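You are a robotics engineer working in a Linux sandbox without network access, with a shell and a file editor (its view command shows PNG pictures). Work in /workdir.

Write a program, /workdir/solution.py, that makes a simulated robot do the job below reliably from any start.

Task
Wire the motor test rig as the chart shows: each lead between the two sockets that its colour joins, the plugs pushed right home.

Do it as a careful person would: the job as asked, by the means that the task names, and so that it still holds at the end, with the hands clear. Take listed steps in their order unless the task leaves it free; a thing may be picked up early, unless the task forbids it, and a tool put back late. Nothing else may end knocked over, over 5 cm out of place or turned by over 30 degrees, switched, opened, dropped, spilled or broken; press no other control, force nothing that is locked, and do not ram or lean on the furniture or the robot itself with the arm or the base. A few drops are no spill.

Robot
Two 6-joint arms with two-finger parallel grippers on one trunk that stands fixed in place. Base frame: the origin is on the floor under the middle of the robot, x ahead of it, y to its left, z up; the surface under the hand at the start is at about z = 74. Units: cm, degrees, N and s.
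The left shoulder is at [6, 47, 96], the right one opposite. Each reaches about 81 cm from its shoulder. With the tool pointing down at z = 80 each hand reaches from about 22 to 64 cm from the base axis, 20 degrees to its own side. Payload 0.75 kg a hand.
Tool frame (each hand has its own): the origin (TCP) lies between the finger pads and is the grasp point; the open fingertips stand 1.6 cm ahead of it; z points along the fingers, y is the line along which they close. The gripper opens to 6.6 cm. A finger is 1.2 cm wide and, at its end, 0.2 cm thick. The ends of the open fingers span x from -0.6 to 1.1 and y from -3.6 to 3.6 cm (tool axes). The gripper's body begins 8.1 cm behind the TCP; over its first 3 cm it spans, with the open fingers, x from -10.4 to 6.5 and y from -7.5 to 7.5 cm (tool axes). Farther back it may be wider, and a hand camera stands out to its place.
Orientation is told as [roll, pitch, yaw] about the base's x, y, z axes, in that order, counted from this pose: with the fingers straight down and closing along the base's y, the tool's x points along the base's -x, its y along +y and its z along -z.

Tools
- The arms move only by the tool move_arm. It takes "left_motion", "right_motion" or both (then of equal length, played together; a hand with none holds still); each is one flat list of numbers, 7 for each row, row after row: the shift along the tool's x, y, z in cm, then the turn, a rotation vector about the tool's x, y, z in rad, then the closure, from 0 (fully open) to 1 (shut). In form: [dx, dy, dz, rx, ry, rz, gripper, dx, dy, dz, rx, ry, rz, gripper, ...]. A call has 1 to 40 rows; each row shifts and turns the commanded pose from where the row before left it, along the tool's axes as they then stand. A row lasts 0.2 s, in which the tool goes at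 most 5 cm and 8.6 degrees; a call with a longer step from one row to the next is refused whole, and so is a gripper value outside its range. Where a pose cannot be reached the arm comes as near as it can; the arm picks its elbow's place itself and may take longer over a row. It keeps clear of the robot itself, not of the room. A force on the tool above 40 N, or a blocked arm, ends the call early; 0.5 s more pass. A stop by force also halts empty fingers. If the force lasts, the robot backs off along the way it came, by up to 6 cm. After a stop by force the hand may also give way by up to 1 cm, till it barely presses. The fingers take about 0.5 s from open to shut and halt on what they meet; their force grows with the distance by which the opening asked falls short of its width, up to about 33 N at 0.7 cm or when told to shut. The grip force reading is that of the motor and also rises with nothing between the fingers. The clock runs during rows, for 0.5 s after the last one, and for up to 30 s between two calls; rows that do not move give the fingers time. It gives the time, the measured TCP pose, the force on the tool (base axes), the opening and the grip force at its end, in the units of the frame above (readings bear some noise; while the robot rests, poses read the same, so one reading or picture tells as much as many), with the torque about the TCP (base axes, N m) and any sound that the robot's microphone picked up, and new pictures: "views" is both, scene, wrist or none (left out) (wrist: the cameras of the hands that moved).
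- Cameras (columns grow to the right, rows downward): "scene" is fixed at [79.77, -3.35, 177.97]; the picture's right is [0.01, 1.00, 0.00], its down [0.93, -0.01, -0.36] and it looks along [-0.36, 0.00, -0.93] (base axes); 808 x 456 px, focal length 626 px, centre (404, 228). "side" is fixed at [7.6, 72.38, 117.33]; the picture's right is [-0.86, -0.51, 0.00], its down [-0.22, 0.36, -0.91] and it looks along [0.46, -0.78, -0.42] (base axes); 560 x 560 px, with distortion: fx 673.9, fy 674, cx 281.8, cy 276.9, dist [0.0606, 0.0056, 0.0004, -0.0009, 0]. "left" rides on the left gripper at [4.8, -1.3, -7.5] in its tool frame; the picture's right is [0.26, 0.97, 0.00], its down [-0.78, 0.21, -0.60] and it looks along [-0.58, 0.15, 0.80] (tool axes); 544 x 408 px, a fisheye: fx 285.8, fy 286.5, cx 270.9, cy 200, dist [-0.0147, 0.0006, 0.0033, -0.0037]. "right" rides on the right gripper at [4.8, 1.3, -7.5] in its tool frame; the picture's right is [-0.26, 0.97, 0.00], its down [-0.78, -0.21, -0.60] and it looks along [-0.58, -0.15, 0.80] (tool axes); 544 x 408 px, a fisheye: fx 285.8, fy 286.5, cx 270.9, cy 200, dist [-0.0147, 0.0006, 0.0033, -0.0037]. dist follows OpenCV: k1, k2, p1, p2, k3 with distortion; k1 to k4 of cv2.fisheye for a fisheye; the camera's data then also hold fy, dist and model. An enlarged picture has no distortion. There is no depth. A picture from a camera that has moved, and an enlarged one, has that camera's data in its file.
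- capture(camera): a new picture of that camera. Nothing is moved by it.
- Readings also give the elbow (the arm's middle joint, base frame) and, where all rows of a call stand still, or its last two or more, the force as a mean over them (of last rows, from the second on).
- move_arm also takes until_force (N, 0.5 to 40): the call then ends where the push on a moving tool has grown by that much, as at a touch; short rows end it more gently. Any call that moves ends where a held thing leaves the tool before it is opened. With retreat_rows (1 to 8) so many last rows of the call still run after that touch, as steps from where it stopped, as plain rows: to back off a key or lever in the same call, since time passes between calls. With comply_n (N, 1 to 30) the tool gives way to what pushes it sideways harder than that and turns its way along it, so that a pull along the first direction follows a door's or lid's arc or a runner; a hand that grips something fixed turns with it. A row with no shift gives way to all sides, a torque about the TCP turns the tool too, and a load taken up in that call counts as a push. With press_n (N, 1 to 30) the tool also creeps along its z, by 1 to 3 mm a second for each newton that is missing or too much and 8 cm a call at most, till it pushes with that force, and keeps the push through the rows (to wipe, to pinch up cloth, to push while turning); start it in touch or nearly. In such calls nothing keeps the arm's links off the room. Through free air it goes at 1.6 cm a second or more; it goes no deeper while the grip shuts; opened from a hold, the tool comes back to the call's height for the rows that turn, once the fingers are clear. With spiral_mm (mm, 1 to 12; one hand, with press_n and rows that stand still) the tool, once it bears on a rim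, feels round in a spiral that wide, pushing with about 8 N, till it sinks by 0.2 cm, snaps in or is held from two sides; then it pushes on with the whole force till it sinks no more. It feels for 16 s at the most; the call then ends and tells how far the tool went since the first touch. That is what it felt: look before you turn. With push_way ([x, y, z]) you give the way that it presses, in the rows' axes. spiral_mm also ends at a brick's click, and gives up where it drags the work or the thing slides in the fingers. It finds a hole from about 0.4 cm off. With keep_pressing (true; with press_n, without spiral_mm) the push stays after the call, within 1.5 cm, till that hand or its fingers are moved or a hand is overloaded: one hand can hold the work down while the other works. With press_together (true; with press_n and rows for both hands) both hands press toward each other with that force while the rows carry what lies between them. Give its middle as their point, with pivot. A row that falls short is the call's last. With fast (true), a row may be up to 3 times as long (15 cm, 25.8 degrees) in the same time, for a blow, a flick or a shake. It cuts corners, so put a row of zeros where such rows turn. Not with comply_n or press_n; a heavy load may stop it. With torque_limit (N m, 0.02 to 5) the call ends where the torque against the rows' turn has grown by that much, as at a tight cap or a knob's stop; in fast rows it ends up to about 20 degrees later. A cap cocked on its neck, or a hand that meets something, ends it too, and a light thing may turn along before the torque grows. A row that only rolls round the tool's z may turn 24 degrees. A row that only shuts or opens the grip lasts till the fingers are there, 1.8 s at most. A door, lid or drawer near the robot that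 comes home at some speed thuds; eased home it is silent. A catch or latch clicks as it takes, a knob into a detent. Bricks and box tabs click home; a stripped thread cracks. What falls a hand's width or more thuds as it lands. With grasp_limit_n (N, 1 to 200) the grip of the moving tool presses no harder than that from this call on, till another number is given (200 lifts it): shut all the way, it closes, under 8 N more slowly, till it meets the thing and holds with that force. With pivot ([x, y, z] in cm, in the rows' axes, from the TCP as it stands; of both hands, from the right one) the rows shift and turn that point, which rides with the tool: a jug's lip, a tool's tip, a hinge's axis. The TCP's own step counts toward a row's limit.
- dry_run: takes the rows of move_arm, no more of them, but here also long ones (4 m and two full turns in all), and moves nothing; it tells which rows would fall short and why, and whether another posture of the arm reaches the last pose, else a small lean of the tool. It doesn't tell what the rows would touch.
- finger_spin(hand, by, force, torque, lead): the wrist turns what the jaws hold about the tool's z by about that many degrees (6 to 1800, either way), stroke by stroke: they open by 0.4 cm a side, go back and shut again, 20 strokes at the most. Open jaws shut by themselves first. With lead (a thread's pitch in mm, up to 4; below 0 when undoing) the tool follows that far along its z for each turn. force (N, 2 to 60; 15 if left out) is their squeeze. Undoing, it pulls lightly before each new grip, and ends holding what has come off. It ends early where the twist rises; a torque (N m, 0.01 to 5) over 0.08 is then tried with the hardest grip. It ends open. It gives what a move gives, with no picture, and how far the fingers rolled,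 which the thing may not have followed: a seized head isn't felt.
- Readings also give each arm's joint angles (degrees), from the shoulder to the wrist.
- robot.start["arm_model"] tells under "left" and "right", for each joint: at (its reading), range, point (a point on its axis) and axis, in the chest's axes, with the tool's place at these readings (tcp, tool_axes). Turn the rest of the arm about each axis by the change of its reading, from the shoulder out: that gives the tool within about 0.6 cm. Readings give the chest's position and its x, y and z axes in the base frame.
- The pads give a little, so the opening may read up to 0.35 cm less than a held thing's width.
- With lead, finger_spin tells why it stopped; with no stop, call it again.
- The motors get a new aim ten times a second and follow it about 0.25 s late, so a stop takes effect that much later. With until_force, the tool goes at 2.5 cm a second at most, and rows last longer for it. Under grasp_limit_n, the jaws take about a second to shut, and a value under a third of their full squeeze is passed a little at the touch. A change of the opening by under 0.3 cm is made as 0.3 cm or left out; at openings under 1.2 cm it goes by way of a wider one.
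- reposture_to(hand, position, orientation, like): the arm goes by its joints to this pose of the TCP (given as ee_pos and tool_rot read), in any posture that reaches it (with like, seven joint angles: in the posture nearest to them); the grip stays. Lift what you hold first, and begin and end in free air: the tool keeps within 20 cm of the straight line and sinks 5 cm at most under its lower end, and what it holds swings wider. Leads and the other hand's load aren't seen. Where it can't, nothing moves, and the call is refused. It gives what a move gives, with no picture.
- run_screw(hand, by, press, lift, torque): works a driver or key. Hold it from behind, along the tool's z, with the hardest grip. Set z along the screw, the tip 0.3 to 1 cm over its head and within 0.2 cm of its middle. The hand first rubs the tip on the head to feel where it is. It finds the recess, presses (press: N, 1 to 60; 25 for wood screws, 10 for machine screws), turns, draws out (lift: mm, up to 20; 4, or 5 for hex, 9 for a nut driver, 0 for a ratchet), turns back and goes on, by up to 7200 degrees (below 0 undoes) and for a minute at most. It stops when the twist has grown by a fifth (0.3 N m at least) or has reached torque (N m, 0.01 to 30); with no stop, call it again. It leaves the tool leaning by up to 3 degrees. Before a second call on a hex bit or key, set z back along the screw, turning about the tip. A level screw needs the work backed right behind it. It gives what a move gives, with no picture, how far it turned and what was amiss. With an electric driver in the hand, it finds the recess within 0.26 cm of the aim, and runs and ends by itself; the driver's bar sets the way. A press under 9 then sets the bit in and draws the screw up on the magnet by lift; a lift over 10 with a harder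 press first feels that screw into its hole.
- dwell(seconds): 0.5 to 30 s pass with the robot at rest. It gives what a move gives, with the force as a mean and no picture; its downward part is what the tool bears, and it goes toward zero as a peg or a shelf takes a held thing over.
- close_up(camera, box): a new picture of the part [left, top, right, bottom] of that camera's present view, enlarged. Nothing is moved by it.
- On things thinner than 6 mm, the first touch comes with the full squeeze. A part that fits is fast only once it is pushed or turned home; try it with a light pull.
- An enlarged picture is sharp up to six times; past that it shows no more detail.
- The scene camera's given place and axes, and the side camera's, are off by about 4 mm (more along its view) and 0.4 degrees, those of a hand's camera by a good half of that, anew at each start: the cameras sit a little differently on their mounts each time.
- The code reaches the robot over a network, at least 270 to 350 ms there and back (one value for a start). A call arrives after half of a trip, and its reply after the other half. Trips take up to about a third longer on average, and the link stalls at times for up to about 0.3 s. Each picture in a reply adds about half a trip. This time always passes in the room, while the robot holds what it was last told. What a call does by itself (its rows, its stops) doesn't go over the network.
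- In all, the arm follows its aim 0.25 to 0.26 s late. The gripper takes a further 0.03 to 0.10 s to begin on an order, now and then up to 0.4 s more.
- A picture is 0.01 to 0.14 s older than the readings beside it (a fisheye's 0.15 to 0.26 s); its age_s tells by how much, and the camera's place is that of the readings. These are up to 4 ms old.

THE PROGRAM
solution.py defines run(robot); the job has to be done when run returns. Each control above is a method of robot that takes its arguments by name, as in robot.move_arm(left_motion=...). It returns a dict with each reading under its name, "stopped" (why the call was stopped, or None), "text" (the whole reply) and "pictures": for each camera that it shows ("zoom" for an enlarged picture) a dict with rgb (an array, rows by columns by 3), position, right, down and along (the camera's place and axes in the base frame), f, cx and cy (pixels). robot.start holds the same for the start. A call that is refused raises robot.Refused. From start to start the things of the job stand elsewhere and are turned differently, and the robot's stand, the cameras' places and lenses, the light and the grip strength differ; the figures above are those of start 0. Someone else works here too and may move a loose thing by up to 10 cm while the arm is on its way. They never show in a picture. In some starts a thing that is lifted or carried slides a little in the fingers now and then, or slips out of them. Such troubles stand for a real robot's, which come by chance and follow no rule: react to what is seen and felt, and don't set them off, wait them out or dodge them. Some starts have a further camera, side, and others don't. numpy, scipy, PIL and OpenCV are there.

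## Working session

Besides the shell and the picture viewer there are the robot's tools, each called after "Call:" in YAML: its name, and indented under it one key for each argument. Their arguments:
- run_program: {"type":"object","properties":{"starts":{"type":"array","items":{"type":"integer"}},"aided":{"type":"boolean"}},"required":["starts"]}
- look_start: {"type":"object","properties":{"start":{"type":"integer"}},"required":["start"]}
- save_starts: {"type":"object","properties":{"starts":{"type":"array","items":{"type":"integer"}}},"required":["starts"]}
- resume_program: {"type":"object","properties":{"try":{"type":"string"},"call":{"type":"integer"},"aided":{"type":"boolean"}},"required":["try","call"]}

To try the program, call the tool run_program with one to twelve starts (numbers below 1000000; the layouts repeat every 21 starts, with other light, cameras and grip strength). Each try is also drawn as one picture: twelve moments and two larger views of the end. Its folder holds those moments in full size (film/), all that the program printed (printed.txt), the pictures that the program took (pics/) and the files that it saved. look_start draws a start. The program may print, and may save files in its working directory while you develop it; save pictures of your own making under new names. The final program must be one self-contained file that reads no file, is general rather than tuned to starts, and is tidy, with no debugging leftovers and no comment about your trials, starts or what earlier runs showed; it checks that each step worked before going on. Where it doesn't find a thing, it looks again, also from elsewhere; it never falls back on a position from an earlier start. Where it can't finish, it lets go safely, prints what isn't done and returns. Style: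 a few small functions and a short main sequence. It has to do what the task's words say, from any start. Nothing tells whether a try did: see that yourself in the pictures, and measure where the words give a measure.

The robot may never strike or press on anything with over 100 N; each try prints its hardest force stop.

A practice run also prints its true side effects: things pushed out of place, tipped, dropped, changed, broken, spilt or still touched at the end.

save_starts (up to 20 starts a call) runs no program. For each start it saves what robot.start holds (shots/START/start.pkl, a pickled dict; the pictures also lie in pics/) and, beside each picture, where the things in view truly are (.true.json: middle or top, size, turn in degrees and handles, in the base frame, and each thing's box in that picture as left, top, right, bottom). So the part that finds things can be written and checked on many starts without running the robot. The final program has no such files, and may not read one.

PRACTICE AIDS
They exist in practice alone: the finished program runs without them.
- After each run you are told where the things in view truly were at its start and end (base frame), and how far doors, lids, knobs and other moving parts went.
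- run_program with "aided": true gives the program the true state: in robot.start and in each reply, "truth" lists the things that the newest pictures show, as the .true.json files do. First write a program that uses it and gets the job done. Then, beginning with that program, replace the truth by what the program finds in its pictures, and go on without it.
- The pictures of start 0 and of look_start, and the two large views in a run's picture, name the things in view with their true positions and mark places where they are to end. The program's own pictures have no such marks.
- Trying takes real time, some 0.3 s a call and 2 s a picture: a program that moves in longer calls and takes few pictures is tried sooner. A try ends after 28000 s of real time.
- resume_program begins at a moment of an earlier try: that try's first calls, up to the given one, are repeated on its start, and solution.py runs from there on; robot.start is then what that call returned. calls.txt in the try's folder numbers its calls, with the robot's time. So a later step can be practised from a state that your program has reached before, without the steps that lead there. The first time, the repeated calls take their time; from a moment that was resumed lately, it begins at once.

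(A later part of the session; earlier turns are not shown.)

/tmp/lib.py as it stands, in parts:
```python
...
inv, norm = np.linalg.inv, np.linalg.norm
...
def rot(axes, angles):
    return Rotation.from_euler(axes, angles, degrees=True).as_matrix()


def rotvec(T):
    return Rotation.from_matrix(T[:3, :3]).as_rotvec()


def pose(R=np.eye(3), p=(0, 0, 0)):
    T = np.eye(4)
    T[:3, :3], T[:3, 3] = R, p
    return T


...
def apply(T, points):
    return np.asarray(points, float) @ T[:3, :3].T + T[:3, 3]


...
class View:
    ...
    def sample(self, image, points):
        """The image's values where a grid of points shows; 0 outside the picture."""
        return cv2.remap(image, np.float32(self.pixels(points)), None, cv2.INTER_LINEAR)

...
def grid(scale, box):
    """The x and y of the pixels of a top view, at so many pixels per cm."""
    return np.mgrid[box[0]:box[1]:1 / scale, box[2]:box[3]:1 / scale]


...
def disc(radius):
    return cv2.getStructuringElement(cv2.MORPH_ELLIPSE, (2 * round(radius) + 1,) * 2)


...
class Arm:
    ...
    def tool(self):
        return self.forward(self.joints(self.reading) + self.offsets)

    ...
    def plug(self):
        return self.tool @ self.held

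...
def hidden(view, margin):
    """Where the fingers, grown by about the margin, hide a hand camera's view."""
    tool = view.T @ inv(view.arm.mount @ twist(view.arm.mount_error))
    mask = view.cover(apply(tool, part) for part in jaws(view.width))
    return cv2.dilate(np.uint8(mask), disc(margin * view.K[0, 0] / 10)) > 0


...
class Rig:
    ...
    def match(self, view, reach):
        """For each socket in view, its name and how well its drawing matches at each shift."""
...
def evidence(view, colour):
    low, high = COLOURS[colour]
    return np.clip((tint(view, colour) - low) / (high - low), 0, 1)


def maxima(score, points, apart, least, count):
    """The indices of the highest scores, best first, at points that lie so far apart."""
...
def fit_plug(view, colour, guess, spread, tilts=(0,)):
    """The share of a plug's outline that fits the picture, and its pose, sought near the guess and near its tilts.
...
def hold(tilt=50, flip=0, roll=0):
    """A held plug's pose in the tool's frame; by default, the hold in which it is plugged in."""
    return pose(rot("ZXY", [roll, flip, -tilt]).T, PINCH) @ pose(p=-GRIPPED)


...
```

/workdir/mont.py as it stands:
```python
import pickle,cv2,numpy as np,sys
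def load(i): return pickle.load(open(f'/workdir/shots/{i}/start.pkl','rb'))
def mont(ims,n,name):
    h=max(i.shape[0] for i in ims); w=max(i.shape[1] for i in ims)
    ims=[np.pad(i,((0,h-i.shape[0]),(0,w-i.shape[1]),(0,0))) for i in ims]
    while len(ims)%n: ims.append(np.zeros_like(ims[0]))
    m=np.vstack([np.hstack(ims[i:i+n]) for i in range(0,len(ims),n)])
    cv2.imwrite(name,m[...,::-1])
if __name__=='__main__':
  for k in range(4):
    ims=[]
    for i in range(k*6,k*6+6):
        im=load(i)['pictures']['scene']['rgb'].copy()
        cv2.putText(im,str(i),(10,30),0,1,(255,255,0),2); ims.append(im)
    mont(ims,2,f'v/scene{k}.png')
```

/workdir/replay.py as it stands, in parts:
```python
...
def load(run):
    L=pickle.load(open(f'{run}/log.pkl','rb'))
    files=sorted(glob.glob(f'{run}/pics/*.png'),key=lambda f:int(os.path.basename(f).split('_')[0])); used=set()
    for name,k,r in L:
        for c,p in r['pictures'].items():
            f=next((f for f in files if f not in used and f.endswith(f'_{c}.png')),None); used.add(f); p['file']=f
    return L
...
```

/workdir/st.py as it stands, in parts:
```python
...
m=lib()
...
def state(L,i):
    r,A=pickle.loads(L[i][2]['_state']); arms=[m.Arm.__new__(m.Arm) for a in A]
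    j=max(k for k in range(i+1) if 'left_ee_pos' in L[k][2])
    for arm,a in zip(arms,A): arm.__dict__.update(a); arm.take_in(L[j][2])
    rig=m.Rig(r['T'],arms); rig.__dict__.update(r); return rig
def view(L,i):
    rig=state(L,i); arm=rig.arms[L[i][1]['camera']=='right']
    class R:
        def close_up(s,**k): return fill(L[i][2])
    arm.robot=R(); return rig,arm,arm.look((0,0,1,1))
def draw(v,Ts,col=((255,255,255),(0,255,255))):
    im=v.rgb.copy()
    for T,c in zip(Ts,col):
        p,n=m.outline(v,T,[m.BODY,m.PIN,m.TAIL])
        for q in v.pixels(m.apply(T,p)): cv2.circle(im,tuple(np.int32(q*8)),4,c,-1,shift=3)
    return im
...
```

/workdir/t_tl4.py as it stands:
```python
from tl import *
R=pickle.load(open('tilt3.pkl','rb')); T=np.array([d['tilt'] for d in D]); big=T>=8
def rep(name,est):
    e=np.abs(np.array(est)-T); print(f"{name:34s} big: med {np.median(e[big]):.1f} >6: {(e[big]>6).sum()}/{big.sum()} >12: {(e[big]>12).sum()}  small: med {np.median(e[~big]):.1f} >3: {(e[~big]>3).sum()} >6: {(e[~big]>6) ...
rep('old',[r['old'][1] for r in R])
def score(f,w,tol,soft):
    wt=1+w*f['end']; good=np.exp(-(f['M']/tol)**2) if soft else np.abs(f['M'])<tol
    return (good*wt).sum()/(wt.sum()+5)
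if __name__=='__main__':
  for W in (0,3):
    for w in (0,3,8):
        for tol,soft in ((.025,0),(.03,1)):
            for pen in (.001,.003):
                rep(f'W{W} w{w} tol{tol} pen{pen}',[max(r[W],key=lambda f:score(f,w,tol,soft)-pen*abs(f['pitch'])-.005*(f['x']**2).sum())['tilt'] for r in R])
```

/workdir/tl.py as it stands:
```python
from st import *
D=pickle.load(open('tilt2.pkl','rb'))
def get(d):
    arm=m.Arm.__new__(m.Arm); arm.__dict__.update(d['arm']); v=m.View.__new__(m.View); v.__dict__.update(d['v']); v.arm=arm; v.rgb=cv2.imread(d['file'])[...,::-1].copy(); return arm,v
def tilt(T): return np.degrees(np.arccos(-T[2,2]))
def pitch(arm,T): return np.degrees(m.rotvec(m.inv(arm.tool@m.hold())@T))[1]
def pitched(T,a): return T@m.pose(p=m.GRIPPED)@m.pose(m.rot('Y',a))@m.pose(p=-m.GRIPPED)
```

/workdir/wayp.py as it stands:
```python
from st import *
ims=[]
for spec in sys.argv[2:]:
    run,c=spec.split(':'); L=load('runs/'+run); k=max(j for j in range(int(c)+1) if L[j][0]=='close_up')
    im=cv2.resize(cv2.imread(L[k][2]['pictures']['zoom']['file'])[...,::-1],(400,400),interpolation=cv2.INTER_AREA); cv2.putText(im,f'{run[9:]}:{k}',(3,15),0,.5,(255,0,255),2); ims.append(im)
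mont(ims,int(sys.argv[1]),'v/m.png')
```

```bash
cd /workdir && cat > t_c2.py <<'EOF'
from st import *
L=load('runs/036_start64'); i=next(i for i,(n,k,r) in enumerate(L) if n=='close_up' and k['box']==[100,0,444,240])
rig,arm,v=view(L,i)
x, y = m.grid(m.SCALE, (0, 30, -40, 40))
points = m.apply(rig.T @ m.pose(m.rot("Y", -65), (16, 0, m.TABLE - m.DECK)), np.dstack([x, y, 0 * x]))
r, free = m.norm(m.grid(m.SCALE, (-2, 2.1, -2, 2.1)), axis=0), v.sample(np.float32(~m.hidden(v, .3)), points)
core, rim, dots = r < .7, (r > 1.2) & (r < 1.8), []
im=v.sample(v.rgb,points).copy()
for colour in m.COLOURS:
    score = cv2.filter2D(v.sample(m.evidence(v, colour), points), -1, core / core.sum() - rim / rim.sum())
    for at in m.maxima(score * cv2.erode(free, m.disc(m.SCALE)), points, 3, .2, 4): print(colour,x[at],y[at],round(score[at],2)); cv2.circle(im,at[::-1],12,(255,0,255))
print(arm.table_colour)
cv2.imwrite('v/m.png',im[::-1,::-1,::-1])
EOF
python3 t_c2.py
```

```text
red 5.25 10.875 0.85
red 17.0 13.5 0.76
red 7.625 13.25 0.24
red 10.875 14.625 0.23
yellow 5.375 5.375 0.89
yellow 17.25 -6.75 0.8
yellow 10.125 -1.125 0.35
yellow 12.375 -3.375 0.32
green 5.75 -4.75 0.83
green 17.125 2.25 0.74
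green 11.25 -2.25 0.21
blue 5.875 -9.625 0.67
blue 17.375 -11.75 0.51
black 17.125 8.5 0.64
black 12.625 -38.5 0.48
black 17.5 -15.875 0.46
black 12.875 19.75 0.44
[127. 147. 159.]
```

```bash
cd /workdir && cat > t_snap2.py <<'EOF'
import re,glob,pickle,collections
c=collections.Counter()
for run in sorted(glob.glob('runs/03[356]_*')):
    try: L=pickle.load(open(run+'/log.pkl','rb'))
    except Exception as e: print(run,e); continue
    a=None
    for l in open(run+'/notes.txt'):
        m=re.match(r'\[(\d+)\] (\w+)',l)
        if not m: continue
        if m[2]=='spiral': a=int(m[1])
        if m[2]=='DONE':
            b=int(m[1]); s=[i-a for i in range(a,b+1) if 'snap' in L[i][2].get('text','')]
            z=re.search(r'T\[(.*?)\]',l); z=z and float(z[1].split(',')[2])
            c[len(s)>0,z]+=1
            if not s: print(run,l.strip(),a)
print(c)
for i,(n,k,r) in enumerate(L):
    if 'snap' in r.get('text',''): print(i,[x for x in re.split(r'[\n;]',r['text']) if 'snap' in x][0][:200]); 
EOF
python3 t_snap2.py | cut -c1-220
```

```text
Counter({(True, 79.3): 247, (True, 79.2): 24, (True, 79.4): 1})
70 heard: snap
176 heard: snap
257 heard: snap
402 heard: snap
471 heard: snap
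542 heard: snap
629 heard: snap
707 heard: snap
776 heard: snap
851 heard: snap
```

```bash
cd /workdir && cat seg.sh; sh seg.sh 036_start79 476 690 settle | cut -c1-200
```

```text
# seg.sh RUN fromcall tocall [grep -v pattern]
awk -v a=$2 -v b=$3 '{n=substr($1,2)+0} /^\[/ && n>=a && n<=b' runs/$1/notes.txt | cut -c1-150 | grep -v -E "${4:-zzzz}"
[482] cord METER COM 0.4 [-0.1   0.43  1.69]
[488] brushed right [ 0.01 -0.69  1.61] [-1.75  3.03  0.  ] [-0.92  1.74  0.18]
[494] cord METER COM 1.2 [-0.27  1.28  2.13]
[494] plugs green 1.23[35.5  0.8 74.6] 1.22[37.4 -2.8 74.6] 0.57[44.4  8.  74.6]
[500] inspect 1.12 [0.83 0.75 0.7 ] [37.44 -2.76 74.48] [29.23  0.16] T[37.0, -2.4, 74.6]/90
[500]   crossed [37.42 -2.72 74.52] 28.14 -0.3
[500] MOVE METER COM right (36.0,-3.5,74.5)@28 [ -0.   0. -95.] 1.52 (36.4,-15.5,74.5)@105 turn
[505] near 1.1 0.68 [35.96 -3.49 74.5 ] [-0.02  0.01  0.05] [-0.79 -0.82  7.33]
[511] grip 1.03 [-0.2  -0.08  0.14] T[36.9, -2.4, 74.6]/90
[519] turned 1.12 [ 0.1  -0.83  0.22] [-0.32  1.07  5.23] T[36.9, -13.6, 75.1]/107
[520] regrip 1.03 T[37.2, -14.0, 74.6]/89
[523] held 0.83 1.03 [-0.06 -0.    0.21] [ 0.74 -3.73 -0.15] T[36.9, -14.2, 78.3]/90
[523] seat METER COM 0.77 10.0
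[525] held 0.84 1.03 [ 0.06 -0.01  0.19] [ 0.8  -1.03 -0.36] T[54.0, -7.3, 88.0]/6
[529] held 0.77 1.03 [ 0.01 -0.03  0.18] [ 1.76 -9.55 -0.73] T[54.9, -7.9, 80.8]/2
[529] way 0.86 [1.06 0.65 0.  ] [ 0.16  0.02 -0.06] T[54.9, -7.9, 80.8]/2
[538] spiral [ 0.35  0.01 -0.56] [-2.8 -3.5  7.9] T[54.4, -7.5, 80.3]/10
[539]   bear 14 [54.11 -8.23 77.63] [-1.  -1.4 13. ] False T[54.4, -7.5, 80.3]/10
[540]   bear 20 [54.11 -8.25 77.59] [ 1.7  1.7 19.1] False T[54.4, -7.5, 80.3]/10
[543] tilted -10.0 [ 1.1   0.23 -0.66] [-4.  -4.8  6.7] T[54.5, -7.5, 80.3]/12
[544]   bear 14 [54.85 -8.02 77.53] [-1.3 -5.3 13.1] False T[54.5, -7.5, 80.3]/12
[545]   bear 20 [54.87 -8.05 77.52] [ 2.5  2.1 17.4] False T[54.5, -7.5, 80.3]/12
[547] tilted 18.0 [ 0.51  0.03 -0.73] [-6.1 -6.8 10.1] T[54.8, -7.4, 80.3]/20
[548]   bear 14 [54.24 -8.23 77.48] [ 0.4  0.3 11.2] False T[54.8, -7.4, 80.3]/20
[549]   bear 20 [54.24 -8.24 77.45] [-1.7 -0.4 21.5] False T[54.8, -7.4, 80.3]/20
[551] held 0.64 1.02 [0.2  0.01 0.03] [  1.21 -10.41  -1.04] T[54.8, -7.4, 80.3]/20
[552] SETBACK the pin didn't go in straight
[560] cord METER COM 1.61 [0.21 1.39 2.07]
[560] plugs green 0.79[34.4 -0.8 74.6] 0.73[54.2 -9.2 78.7] 0.58[51.5  5.2 74.6]
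[566] inspect 1.0 [0.79 0.82 0.67] [53.94 -9.32 79.13] [81.31 10.75] T[54.0, -9.0, 79.1]/72
[566]   crossed [54.03 -9.23 79.06] 85.66 17.18
[566] MOVE METER COM right (53.9,-10.8,78.6)@86 [ 18.   0. -95.] 0.76 (34.6,-8.7,74.5)@30 lay out
[570] near 1.09 0.78 [ 53.91 -10.66  78.57] [-0.04  0.01 -0.08] [ 0.5  -0.76  8.53]
[575] grip 1.09 [-0.13 -0.22 -0.23] T[54.3, -8.9, 79.1]/72
[576] STOP stopped in row 15 (right hand): the arm was blocked; the commanded pose is now the measure
[576] SETBACK stopped in row 15 (right hand): the arm was blocked; the commanded pose is now the measured one
[580] STOP stopped in row 4 (right hand): the force on the tool passed its limit at 40 N (the reading
[587] cord METER COM 0 0
[587] plugs green 0.95[34.9 -0.4 74.6] 0.72[42.  -8.  74.6] 0.59[39.5  2.  74.6]
[593] inspect 1.08 [0.79 0.78 0.79] [42.07 -8.3  75.48] [133.51 -12.6 ] T[42.4, -8.0, 75.8]/90
[593]   crossed [42.02 -8.23 75.44] 132.99 0.73
[593] MOVE METER COM right (43.1,-9.4,75.4)@133 [ 33.   0. -50.] 0.47 (36.0,-18.5,74.5)@90 lay out
[602] near 1.0 0.77 [43.26 -9.41 75.53] [ 0.11 -0.11  0.1 ] [-0.25  0.67  7.32]
[615] grip 1.03 [0.09 0.55 0.59] T[41.7, -7.9, 75.9]/93
[627] inspect 1.12 [0.84 0.6  0.86] [ 35.76 -15.69  74.65] [101.36  -8.2 ] T[36.1, -15.6, 74.6]/90
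[627]   crossed [ 35.78 -15.68  74.37] 103.05 6.46
[627] MOVE METER COM right (36.1,-17.2,74.5)@103 [ -0.   0. -50.] 1.52 None take
[631] near 1.11 0.71 [ 36.15 -17.28  74.54] [0.04 0.   0.04] [-0.43 -0.15 -8.9 ]
[638] grip 1.03 [-0.    0.25 -0.02] T[35.8, -15.7, 74.6]/92
[640] held 0.79 1.03 [0.09 0.05 0.02] [-0.53  0.56 -0.15] T[35.6, -16.2, 78.4]/93
[640] seat METER COM 0.4 20.0
[642] held 0.86 1.03 [ 0.13  0.01 -0.04] [ 0.1   0.5  -0.65] T[54.1, -7.6, 88.2]/3
[647] held 0.58 1.03 [-0.18  0.   -0.07] [  1.41 -12.65  -0.86] T[54.5, -6.7, 80.8]/2
[647] way 0.81 [ 1.53 -0.46  0.  ] [ 0.25  0.05 -0.1 ] T[54.5, -6.7, 80.8]/2
[656] spiral [-0.92  0.14 -1.42] [-0.4  1.5  3. ] T[52.7, -7.5, 79.6]/29
[657]   bear 14 [52.88 -8.28 76.56] [ 0.   0.9 12.7] False T[52.8, -7.6, 79.4]/29
[658]   bear 20 [52.86 -8.26 76.53] [-3.9 -3.4 16.9] False T[52.8, -7.6, 79.4]/29
[661] held 0.53 1.03 [ 0.48 -0.   -0.07] [ 1.17  8.19 -1.17] T[52.8, -7.5, 79.4]/29
[662] SETBACK the pin didn't go in straight
[665] STOP stopped in row 18 (right hand): the arm was blocked; the commanded pose is now the measure
[672] cord METER COM 0.0 [-0.05 -0.05  1.95]
[678] brushed right [ 1.71 -0.17  1.61] [-5.5  0.   0. ] [-5.67 -0.34 -1.26]
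[684] cord METER COM 1.84 [-1.6   1.13  0.88]
[684] plugs green 1.23[ 36.9 -10.   74.6] 1.23[32.9 -4.  74.6] 0.56[ 39.5 -12.7  74.6]
[690] inspect 1.15 [0.8  0.77 0.79] [ 36.76 -10.26  74.56] [-88.89   0.08] T[36.8, -9.1, 74.6]/90
[690]   crossed [ 36.76 -10.26  74.59] -88.6 -0.75
[690] MOVE METER COM right (36.7,-8.7,74.6)@-89 [ -0.   0. -80.] 1.52 (32.6,-6.4,74.5)@-75 turn
```

```bash
cd /workdir && python3 sm.py $(ls runs | grep '^03[56]_') | grep -v "^ *[0-9]* ok  [A-Z +-]* c[0-9.]*\( i[0-9]*[LR][ldt]\)*[.?]v[-!T]*R[-!]*(79.[23])$" | cut -c1-230
```

```text
035_start42
035_start44
035_start45
   261 ok  METER A      c0 i101Ll i<124 gone> c0 i135Rt<154 slip> c0 i168Rt<190 slip> c0 i204Rt.v-!R---(79.3)
   328 ok  MOTOR +      c0 i274Rt.v-!R---#-(79.3)
   688 ok  METER COM    c0 i549Ll i574Rt<599 the plug lies askew in> c0 i617Ll i639Rd.v--R--!(79.3)
035_start47
   651 ok  SPEED LOW    c0.0#B c0.0B c1.84 i599Lt.v--R-!(79.3)
035_start48
035_start49
035_start50
   174 ok  METER A      c0 i112Ld.v--R----(79.7)R-!(79.3)
035_start52
   518 ok  SUPPLY -     c0.4B c0 i434Rl i460Lt.v--R-!(79.3)
035_start53
   347 ok  SPEED WIPER  c0 i275Rt.x.v--R----(79.3)
   482 ok  MOTOR -      c0.2B c0.45B c0.45B i397Rd.v--R---!(79.5)R------(79.5)R------(79.3)
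   679 ok  METER COM    c2.33 i568Ll i590Rt.v--R!(79.3)R-----(79.3)R----(79.3)
035_start54
   397 ok  MOTOR -      c0.2B c2.4 i347Rd.v--R--!(79.3)
   589 ok  METER COM    c1.8 i486Ll i509Rt.v--T--R----(79.8)R--!(79.3)
   801 ok  SUPPLY +     c0 i676Ld.x--T--<713 nohole> c0 i739Lt.v-!R----(79.3)
035_start56
035_start59
  ...  c0 i477Ll i501Rt.v--T--.v--T?v--<595 nohole>#####
036_start59
036_start63
   269 ok  MOTOR +      c0 i210Rt.v-!R---#-(79.3)
   400 ok  MOTOR -      c0 i344Rt.v-!R---#-(79.3)
   570 ok  METER COM    c0 i505Rt.v--R---#-(79.3)
036_start64
ValueError: min() iterable argument is empty
036_start66
   240 ok  METER A      c0 i112Ll i<136 gone> c0 i147Rt<167 slip> c0 i187Rt.v--R-!(79.3)
   611 ok  METER COM    c0 i529Ll i<551 gone> c0 i562Rd?v--R-!(79.3)
036_start67
   438 ok  MOTOR -      c0.89B c1.28 i357Rl i381Rt.v--R---!(79.3)
   618 ok  METER COM    c0.2B c0 i540Ll i562Rt.v--R--!(79.3)
036_start72
   584 ok  METER COM    c0.0B c0.8B c1.0B i508Ll i530Rt.v--R-!(79.3)
   844 ok  SWITCH IN    c0 i762Lt#<772 the held thing left th> c0 i786Lt.v--R----(79.2)
036_start76
   333 ok  METER A      c0 i106Ll i130Rt<152 slip> c0 i171Rt<193 the plug lies askew in> c0 i212Ll i235Rt<260 the plug lies askew in> c0 i279Rd.v--R--!(79.3)
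   719 ok  SUPPLY -     c0 i546Rt.x.x?x<632 nohole> c0 i651Rt.v-!R----(79.3)
036_start78
   268 ok  MOTOR +      c0 i210Rt.v-!R---#-(79.3)
   416 ok  MOTOR -      c0.4B c0 i362Rt.v--R----(79.3)
   525 ok  SUPPLY -     c0.28 i429Rd<446 nogrip> c0.28 i460Rt.v--R--!(79.3)
   760 ok  METER COM    c1.0B c1.13 i550Rt.v--<600 nohole> c1.17 i615Rt.v--T--T--<669 nohole> c0.89B c1.4 i703Rd.v-!R----(79.3)
   890 ok  SPEED LOW    c0 i773Rl i<799 gone> c0 i810Rl i834Rt.v-!R----(79.3)
036_start79
   747 ok  METER COM    c0.4B c1.2 i500Rt.v--T--T--<552 nohole> c1.61 i566Rl#<576 the arm was blocked; t># c0 i593Rl i627Rd.v--<662 nohole># c0.0B c1.84 i690Rt?v--R--!(79.3)
036_start81
   260 ok  MOTOR +      c0 i205Rt.v-!R----#(79.3)
   605 ok  SPEED LOW    c0 i543Lt.v--R----(79.4)
036_start82
   657 ok  SPEED LOW    c1.0B c0 i592Lt.v-!R----(79.3)
036_start83
   410 ok  SPEED WIPER  c0 i294Rl i315Rt<338 the plug lies askew in> c0 i357Rt.v--R-!(79.3)
```

```bash
cd /workdir && sh seg.sh 036_start78 570 670 'settle|bear' | cut -c1-160; cat t_tl6.py; cat mk_tilt2.py; cat replay.py
```

```text
[574] held 0.75 1.02 [0.36 0.   0.54] [ 0.36 -0.5  -0.5 ] T[35.9, -17.0, 78.7]/91
[574] seat METER COM 0.62 20.0
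[576] held 0.85 1.02 [ 0.36 -0.01  0.42] [ 0.54 -0.92 -0.89] T[54.0, -7.2, 87.6]/3
[581] held 0.79 1.02 [ 0.3  -0.02  0.39] [ 1.51 -9.32 -1.16] T[54.7, -6.7, 80.8]/3
[581] way 0.85 [ 1.17 -0.37  0.  ] [ 0.23  0.05 -0.07] T[54.7, -6.7, 80.8]/3
[594] spiral [-0.81  0.57 -1.65] [1.4 2.4 0.5] T[52.9, -7.0, 79.4]/31
[599] held 0.45 1.02 [ 0.3  -0.06  0.36] [ 2.63 -6.73 -0.79] T[52.9, -7.1, 79.4]/31
[600] SETBACK the pin didn't go in straight
[609] cord METER COM 1.17 [-0.27  0.85  1.01]
[609] plugs green 1.21[34.4  4.2 74.6] 0.69[55.  -6.9 78.7] 0.55[38.6 -0.3 74.6]
[615] inspect 1.11 [0.78 0.66 0.78] [34.4   4.   74.55] [-63.94   0.06] T[34.2, 4.4, 74.6]/90
[615]   crossed [34.41  3.98 74.39] -64.31 8.11
[615] MOVE METER COM right (33.7,5.4,74.3)@-64 [ -0.   0. -65.] 1.19 (36.0,12.7,74.5)@-90 turn
[620] near 1.13 0.77 [33.62  5.42 74.3 ] [ 0.03 -0.09  0.05] [2.39 0.35 1.17]
[624] grip 1.09 [-0.05  0.02  0.15] T[34.2, 4.4, 74.6]/90
[632] turned 1.19 [-0.03 -0.06 -0.11] [-0.01 -0.25  0.42] T[36.0, 11.1, 74.9]/100
[633] regrip 1.06 T[36.0, 10.3, 74.7]/84
[637] held 0.73 1.02 [-0.04  0.04 -0.99] [-0.28 -7.48  0.07] T[35.5, 10.1, 77.8]/83
[637] seat METER COM 0.66 20.0
[639] held 0.88 1.06 [ 0.18 -0.01 -1.07] [-0.81 -4.87  0.3 ] T[53.9, -7.4, 89.0]/2
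[644] held 0.53 1.02 [ 0.38 -0.03 -1.07] [-0.01 -3.61  0.27] T[54.9, -6.9, 80.8]/1
[644] way 0.67 [ 0.8  -0.15  0.  ] [ 0.23  0.05 -0.02] T[54.9, -6.9, 80.8]/1
[657] spiral [ 0.27  0.09 -0.66] [-4.  -1.7  4.6] T[54.4, -7.3, 80.3]/9
[661] tilted -10.0 [ 0.3   0.1  -0.57] [1.8 0.1 8.8] T[54.0, -7.5, 80.4]/1
[665] tilted 18.0 [ 0.19  0.08 -0.68] [-14.1 -12.1  10.9] T[54.5, -7.2, 80.3]/15
[669] SETBACK the pin didn't go in straight
from t_tl4 import *
from multiprocessing import Pool
def job(d):
    arm,v=get(d); sh,T=m.fit_plug(v,d['col'],arm.plug,m.IN_HAND,(0,-10,10,20,30)); return sh,tilt(T),pitch(arm,T)
cv2.setNumThreads(0)
with Pool(2) as p: E=np.array(p.map(job,D,4))
rep('new',E[:,1]); print('share',np.percentile(E[:,0],[2,5,10,50]),np.percentile([r['old'][0] for r in R],[2,5,10,50]))
print([(d['run'],d['i'],d['tilt'],e.round(1)) for d,e in zip(D,E) if d['tilt']<8 and abs(e[1]-d['tilt'])>6])
from st import *
import random,collections
out=pickle.load(open('tilt.pkl','rb'))
up=[o for o in out if o[3]<50 and o[4]>80.6 and o[0][:3]!='034' and o[0][:3]>='029']
big=[o for o in up if o[3]>=8]; random.seed(1)
small=random.sample([o for o in up if o[3]<8],200)
D=[]; by=collections.defaultdict(list)
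for o in big+small: by[o[0]].append(o)
for run,os_ in by.items():
    L=load('runs/'+run)
    for o in os_:
        rig,arm,v=view(L,o[1]); arm.robot=None; arm.view=None
        D.append(dict(run=run,i=o[1],col=o[2],tilt=o[3],arm=dict(arm.__dict__),v={k:x for k,x in v.__dict__.items() if k not in('arm','rgb')},file=L[o[1]][2]['pictures']['zoom']['file']))
pickle.dump(D,open('tilt2.pkl','wb')); print(len(D),len(big))
import pickle,glob,cv2,numpy as np,types,sys,os
def load(run):
    L=pickle.load(open(f'{run}/log.pkl','rb'))
    files=sorted(glob.glob(f'{run}/pics/*.png'),key=lambda f:int(os.path.basename(f).split('_')[0])); used=set()
    for name,k,r in L:
        for c,p in r['pictures'].items():
            f=next((f for f in files if f not in used and f.endswith(f'_{c}.png')),None); used.add(f); p['file']=f
    return L
def fill(r):
    r=dict(r); r['pictures']={c:dict(p,rgb=cv2.imread(p['file'])[...,::-1].copy()) for c,p in r['pictures'].items() if p['file']}; return r
class End(BaseException): pass
class Replay:
    class Refused(Exception): pass
    def __init__(s,run,upto=1e9):
        s.L=load(run); s.i=0; s.start=fill(s.L[0][2]); s.upto=upto
    def __getattr__(s,name):
        def f(**k):
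            s.i+=1
            if s.i>=min(len(s.L),s.upto+1): raise End('end')
            if s.L[s.i][0]!=name: raise End(f'diverged at {s.i}: {name} vs {s.L[s.i][0]}')
            return fill(s.L[s.i][2])
        return f
def module(path):
    m=types.ModuleType('sol'); exec(compile(open(path).read(),path,'exec'),m.__dict__); m._live=True; return m
def lib():
    m=types.ModuleType('sol'); src=''.join(open(f).read() for f in sorted(glob.glob('/workdir/src/*.py')))
    open('/tmp/lib.py','w').write(src); exec(compile(src,'/tmp/lib.py','exec'),m.__dict__); m.dbg=lambda *a:None; return m
np.set_printoptions(suppress=True,precision=2,linewidth=200)
```

```bash
cd /workdir && cat > t_v1.py <<'EOF'
from st import *
from scipy.spatial.transform import Rotation
ims=[]
for spec in sys.argv[1:]:
    run,c=spec.split(':'); c=int(c); L=load('runs/'+run); rig,arm,v=view(L,c); col='green'
    # state before the look
    arm.held=state(L,c-1).arms[arm.side=='right'].held
    old=m.fit_plug(v,col,arm.plug,m.IN_HAND); new=m.fit_plug(v,col,arm.plug,m.IN_HAND,(0,-10,10,20,30))
    print(spec,[(round(s,2),np.degrees(m.rotvec(m.inv(arm.tool@m.hold())@T)).round(1),(m.inv(arm.tool@m.hold())@T)[:3,3]) for s,T in (old,new)])
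    ims.append(draw(v,[old[1],new[1]]))
mont(ims,3,'v/m.png')
EOF
python3 t_v1.py 036_start78:581 036_start79:529 036_start79:647
```

```text
036_start78:581 [(np.float64(0.78), array([ 0.8, -3.8, -1.3]), array([ 0.39, -0.02,  0.46])), (np.float64(0.79), array([ 1.5, -9.3, -1.2]), array([ 0.3 , -0.02,  0.39]))]
036_start79:529 [(np.float64(0.75), array([ 0.7, -1.3, -0.9]), array([ 0.15, -0.01,  0.22])), (np.float64(0.77), array([ 1.8, -9.6, -0.7]), array([ 0.01, -0.03,  0.18]))]
036_start79:647 [(np.float64(0.55), array([ 0.2, -1.7, -1. ]), array([ 0.13,  0.03, -0.01])), (np.float64(0.58), array([  1.4, -12.7,  -0.9]), array([-0.18,  0.  , -0.07]))]
```

View /workdir/v/m.png

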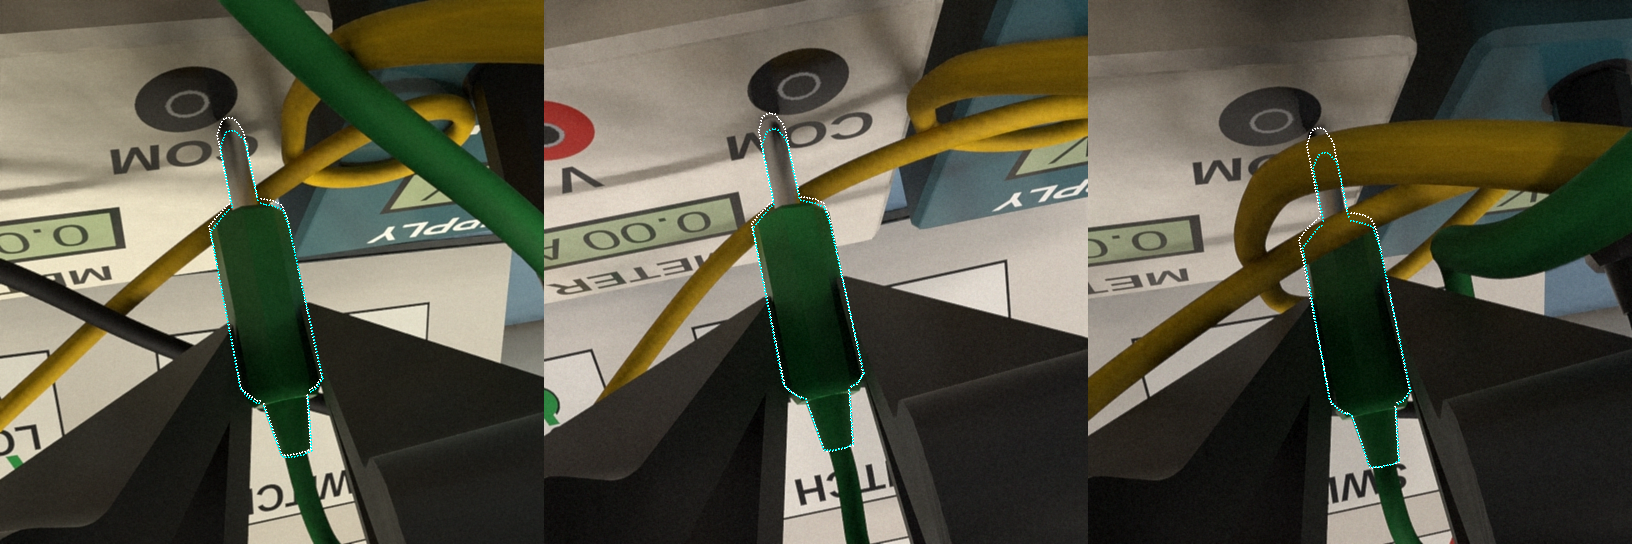

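```bash
cd /workdir && cat > t_v2.py <<'EOF'
from st import *
import re,glob
from multiprocessing import Pool
cv2.setNumThreads(0)
def job(run):
    L=load(run); out=[]; lines=open(run+'/notes.txt').read().split('\n'); 
    for a,b in zip(lines,lines[1:]):
        mm=re.match(r'\[(\d+)\] held .*T\[(.*?)\]/(\d+)',a)
        if not mm: continue
        c=int(mm[1]); tilt=int(mm[3])
        rig=state(L,c+1); arm=rig.arms[L[c][1]['camera']=='right']; held=arm.held
        rig=state(L,c); arm=rig.arms[L[c][1]['camera']=='right']; prev=arm.held; arm.held=held
        est=np.degrees(np.arccos(-arm.plug[2,2]))
        out.append((run[5:],c,'down' if ' way ' in b else 'air' if tilt<50 else 'lying',tilt,round(est,1),round(np.degrees(m.rotvec(m.inv(prev)@held))[1],1),float(a.split()[2])))
    return out
with Pool(2) as p: R=sum(p.map(job,sorted(glob.glob('runs/'+sys.argv[1]))),[])
for k in ('lying','air','down'):
    r=[x for x in R if x[2]==k]; e=np.array([x[4]-x[3] for x in r]); print(k,len(r),np.percentile(abs(e),[50,90,97]))
    for x in r:
        if abs(x[4]-x[3])>5.5: print('   ',*x)
EOF
python3 t_v2.py '036_*'; python3 t_v2.py '035_*'
```

```text
lying 118 [2.2  4.1  6.62]
    036_start67 404 lying 91 82.5 -8.6 0.56
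    036_start72 302 lying 89 80.9 -10.5 0.66
    036_start76 258 lying 81 92.3 0.0 0.19
    036_start78 158 lying 77 68.9 -3.9 0.55
air 123 [1.7  3.28 9.67]
    036_start66 210 air 2 9.7 -9.8 0.58
    036_start76 260 air 11 0.6 0.0 0.31
    036_start78 599 air 31 1.5 -0.0 0.45
    036_start79 551 air 20 4.9 -0.9 0.64
    036_start79 661 air 29 19.7 20.8 0.53
    036_start82 161 air 2 9.6 -9.9 0.65
    036_start83 338 air 14 0.8 0.0 0.4
down 117 [1.2  3.26 5.47]
    036_start78 581 down 3 8.9 -8.4 0.79
    036_start79 529 down 2 9.7 -8.5 0.77
    036_start79 647 down 2 13.9 -13.1 0.58
    036_start82 166 down 11 1.0 1.5 0.74
lying 120 [2.1  4.21 7.16]
    035_start45 597 lying 86 92.9 0.0 0.27
    035_start45 651 lying 88 76.5 3.1 0.59
    035_start45 725 lying 72 83.8 -5.6 0.57
    035_start54 65 lying 91 84.7 -5.3 0.63
    035_start54 712 lying 67 8.1 0.0 0.33
    035_start56 160 lying 104 96.5 4.6 0.55
air 124 [ 1.5   3.37 10.91]
    035_start45 599 air 8 0.5 0.0 0.19
    035_start45 727 air 12 1.8 -0.3 0.62
    035_start54 689 air 23 4.0 3.5 0.7
    035_start59 526 air 28 7.4 7.5 0.71
    035_start59 547 air 12 5.3 7.6 0.83
    035_start59 570 air 26 13.5 0.0 0.32
    035_start59 594 air 38 2.0 0.0 0.41
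down 121 [1.4  3.4  7.82]
    035_start54 694 down 17 0.9 1.1 0.58
    035_start59 530 down 22 5.4 6.1 0.73
    035_start59 555 down 17 4.8 6.1 0.66
    035_start59 578 down 38 1.6 0.0 0.33
```

```bash
cd /workdir && cat t_tl4.py | head -30; cat > t_v3.py <<'EOF'
from st import *
import re,glob
from multiprocessing import Pool
cv2.setNumThreads(0)
SETS=[(0,),(0,10,20,30),(0,15,30),(0,-20,15,30)]
def job(run):
    L=load(run); out=[]; lines=open(run+'/notes.txt').read().split('\n'); 
    for a,b in zip(lines,lines[1:]):
        mm=re.match(r'\[(\d+)\] held .*T\[(.*?)\]/(\d+)',a)
        if not mm or int(mm[3])>50: continue
        c=int(mm[1]); tilt=int(mm[3]); rig,arm,v=view(L,c); p=np.array(eval(mm[2]))
        col=min((t for t in L[c][2]['truth'] if t['name'].endswith('plug')),key=lambda t:np.linalg.norm(t['centre']-p))['name'].split()[0]
        r=[]
        for s in SETS:
            sh,T=m.fit_plug(v,col,arm.plug,m.IN_HAND,s); r.append((round(sh,2),round(np.degrees(np.arccos(-T[2,2])),1)))
        out.append((run[5:],c,'down' if ' way ' in b else 'air',tilt,r))
    return out
with Pool(2) as p: R=sum(p.map(job,sorted(glob.glob('runs/03[56]_*')),1),[])
for k,s in enumerate(SETS):
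    e=np.array([x[4][k][1]-x[3] for x in R]); print(s,np.percentile(abs(e),[50,90,97]),(abs(e)>5.5).sum(),(abs(e)>12).sum())
for x in R:
    if any(abs(y[1]-x[3])>5.5 for y in x[4]): print(*x[:4],*[f"{a}/{b}" for a,b in x[4]])
EOF
time timeout 570 python3 t_v3.py
```

```text
from tl import *
R=pickle.load(open('tilt3.pkl','rb')); T=np.array([d['tilt'] for d in D]); big=T>=8
def rep(name,est):
    e=np.abs(np.array(est)-T); print(f"{name:34s} big: med {np.median(e[big]):.1f} >6: {(e[big]>6).sum()}/{big.sum()} >12: {(e[big]>12).sum()}  small: med {np.median(e[~big]):.1f} >3: {(e[~big]>3).sum()} >6: {(e[~big]>6).sum()} >12: {(e[~big]>12).sum()}")
rep('old',[r['old'][1] for r in R])
def score(f,w,tol,soft):
    wt=1+w*f['end']; good=np.exp(-(f['M']/tol)**2) if soft else np.abs(f['M'])<tol
    return (good*wt).sum()/(wt.sum()+5)
if __name__=='__main__':
  for W in (0,3):
    for w in (0,3,8):
        for tol,soft in ((.025,0),(.03,1)):
            for pen in (.001,.003):
                rep(f'W{W} w{w} tol{tol} pen{pen}',[max(r[W],key=lambda f:score(f,w,tol,soft)-pen*abs(f['pitch'])-.005*(f['x']**2).sum())['tilt'] for r in R])
(0,) [1.5  3.4  8.55] 19 11
(0, 10, 20, 30) [1.5  3.36 4.95] 14 2
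(0, 15, 30) [1.4  3.3  4.95] 12 3
(0, -20, 15, 30) [1.4  3.36 6.08] 15 6
035_start44 618 down 2 0.73/0.3 0.73/0.3 0.73/0.3 0.74/11.6
035_start45 599 air 8 0.19/0.7 0.19/0.7 0.19/0.7 0.19/0.7
035_start45 727 air 12 0.62/1.8 0.62/1.8 0.62/1.8 0.68/14.2
035_start54 689 air 23 0.7/4.0 0.73/19.1 0.75/19.5 0.75/19.5
035_start54 694 down 17 0.55/1.0 0.64/10.5 0.66/11.5 0.66/11.5
035_start56 592 down 3 0.8/0.2 0.8/0.2 0.8/0.2 0.78/12.3
035_start59 526 air 28 0.71/7.4 0.75/16.5 0.76/19.3 0.76/19.3
035_start59 530 down 22 0.73/5.4 0.74/10.6 0.75/16.8 0.75/16.8
035_start59 547 air 12 0.83/5.3 0.83/5.3 0.83/5.3 0.83/5.3
035_start59 555 down 17 0.66/4.8 0.83/5.6 0.83/9.0 0.83/9.0
035_start59 570 air 26 0.26/15.5 0.63/26.7 0.63/26.7 0.63/26.7
035_start59 578 down 38 0.31/4.6 0.62/37.1 0.62/37.1 0.62/37.1
035_start59 594 air 38 0.41/2.0 0.65/28.6 0.59/29.2 0.59/29.2
036_start66 210 air 2 0.44/2.0 0.47/6.7 0.44/2.0 0.43/17.6
036_start66 215 down 9 0.73/1.7 0.74/8.6 0.74/9.3 0.74/9.3
036_start76 193 air 1 0.28/5.5 0.28/5.5 0.28/5.5 0.46/21.0
036_start76 260 air 11 0.31/3.7 0.31/3.7 0.31/3.7 0.36/23.8
036_start76 567 air 20 0.5/3.9 0.65/18.8 0.67/17.7 0.67/17.7
036_start78 599 air 31 0.45/1.4 0.45/1.4 0.45/1.4 0.45/1.4
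036_start79 551 air 20 0.64/4.9 0.64/4.9 0.64/4.9 0.64/4.9
036_start79 661 air 29 0.49/4.6 0.53/19.7 0.52/15.0 0.52/15.0
036_start82 166 down 11 0.74/1.0 0.74/1.0 0.74/1.0 0.74/1.0
036_start83 338 air 14 0.35/4.1 0.35/4.1 0.35/4.1 0.35/4.1
real	5m38.117s
user	10m54.871s
sys	0m3.200s
```

```bash
cd /workdir && sh seg.sh 036_start78 644 670 | cut -c1-160; echo; sh seg.sh 036_start76 546 633 'settle' | cut -c1-160; python3 wayp.py 3 036_start78:639 036_start78:644 036_start78:669 036_start76:567 036_start76:572 036_start76:620
```

```text
[644] held 0.53 1.02 [ 0.38 -0.03 -1.07] [-0.01 -3.61  0.27] T[54.9, -6.9, 80.8]/1
[644] way 0.67 [ 0.8  -0.15  0.  ] [ 0.23  0.05 -0.02] T[54.9, -6.9, 80.8]/1
[656] settle 8 [0.03 0.1  0.17] [-0.46 -0.04 -0.6 ]
[657] spiral [ 0.27  0.09 -0.66] [-4.  -1.7  4.6] T[54.4, -7.3, 80.3]/9
[658]   bear 14 [54.05 -7.12 77.52] [-0.2  0.7  8.4] False T[54.3, -7.3, 80.3]/9
[659]   bear 20 [54.05 -7.14 77.51] [ 3.   3.3 14.6] False T[54.3, -7.3, 80.3]/9
[661] tilted -10.0 [ 0.3   0.1  -0.57] [1.8 0.1 8.8] T[54.0, -7.5, 80.4]/1
[662]   bear 14 [54.1  -7.1  77.58] [-0.3 -2.4 13.9] False T[54.0, -7.5, 80.4]/1
[663]   bear 20 [54.09 -7.1  77.57] [ 2.2  2.1 17.3] False T[54.0, -7.4, 80.4]/1
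[665] tilted 18.0 [ 0.19  0.08 -0.68] [-14.1 -12.1  10.9] T[54.5, -7.2, 80.3]/15
[666]   bear 14 [53.96 -7.16 77.51] [-2.   0.5 13.5] False T[54.5, -7.2, 80.3]/14
[667]   bear 20 [53.96 -7.16 77.51] [-0.6  0.5 21.7] False T[54.5, -7.2, 80.3]/14
[669] SETBACK the pin didn't go in straight

[546] inspect 1.09 [0.87 0.87 0.76] [ 48.07 -33.51  74.55] [40.83 -7.4 ] T[48.1, -33.7, 74.6]/90
[546]   crossed [ 48.11 -33.44  74.8 ] 42.8 -0.04
[546] MOVE SUPPLY - right (46.9,-34.5,74.8)@43 [ -0.   0. -80.] 1.53 (47.6,-40.0,74.5)@75 turn
[550] near 0.94 0.74 [ 46.91 -34.48  74.78] [-0.03  0.05 -0.01] [-1.6  -0.19 -1.7 ]
[554] grip 1.04 [-0.46  0.13  0.23] T[48.0, -33.5, 74.7]/91
[561] turned 1.12 [-0.    0.15  0.29] [0.62 0.22 2.56] T[47.8, -38.8, 75.0]/102
[562] regrip 1.04 T[47.9, -38.8, 74.6]/91
[565] held 0.81 1.04 [ 0.11  0.04 -0.37] [ 0.84 -1.15  0.  ] T[47.5, -39.1, 78.3]/92
[565] seat SUPPLY - 1.1 70.0
[567] held 0.65 1.04 [ 0.39  0.09 -0.55] [ 0.02 17.51  0.44] T[54.2, 2.5, 88.8]/20
[577] held 0.72 1.04 [ 0.5   0.06 -0.61] [-0.09 19.79  0.42] T[55.1, 3.2, 80.8]/2
[577] way 0.44 [0.49 0.8  0.  ] [ 0.04 -0.13  0.14] T[55.1, 3.2, 80.8]/2
[586] spiral [ 0.34 -0.6  -0.  ] [-4.  -0.1  9.2] T[54.4, 2.4, 80.8]/2
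[590] held 0.69 1.04 [ 0.42  0.07 -0.62] [ 0.07 18.3   0.35] T[54.5, 2.2, 83.6]/2
[596] held 0.72 1.04 [ 0.34  0.05 -0.6 ] [ 0.06 18.23  0.28] T[54.9, 3.2, 80.8]/0
[596] way 0.41 [0.57 0.61 0.  ] [ 0.06 -0.12  0.12] T[54.9, 3.2, 80.8]/0
[604] spiral [-0.25 -0.27  0.02] [-1.6 -3.8 11.3] T[53.8, 2.4, 80.9]/1
[607] held 0.68 1.04 [ 0.39  0.08 -0.61] [ 0.23 19.42  0.16] T[52.8, 3.0, 83.5]/1
[619] held 0.75 1.04 [ 0.4   0.08 -0.62] [ 0.24 18.74  0.2 ] T[54.7, 3.5, 80.8]/0
[619] way 0.24 [0.73 0.31 0.  ] [-0.03 -0.08  0.12] T[54.7, 3.5, 80.8]/0
[630] spiral [-0.95 -0.29 -0.04] [0.7 0.5 6.4] T[53.1, 2.6, 80.8]/5
[632] SETBACK the pin didn't find the socket
```

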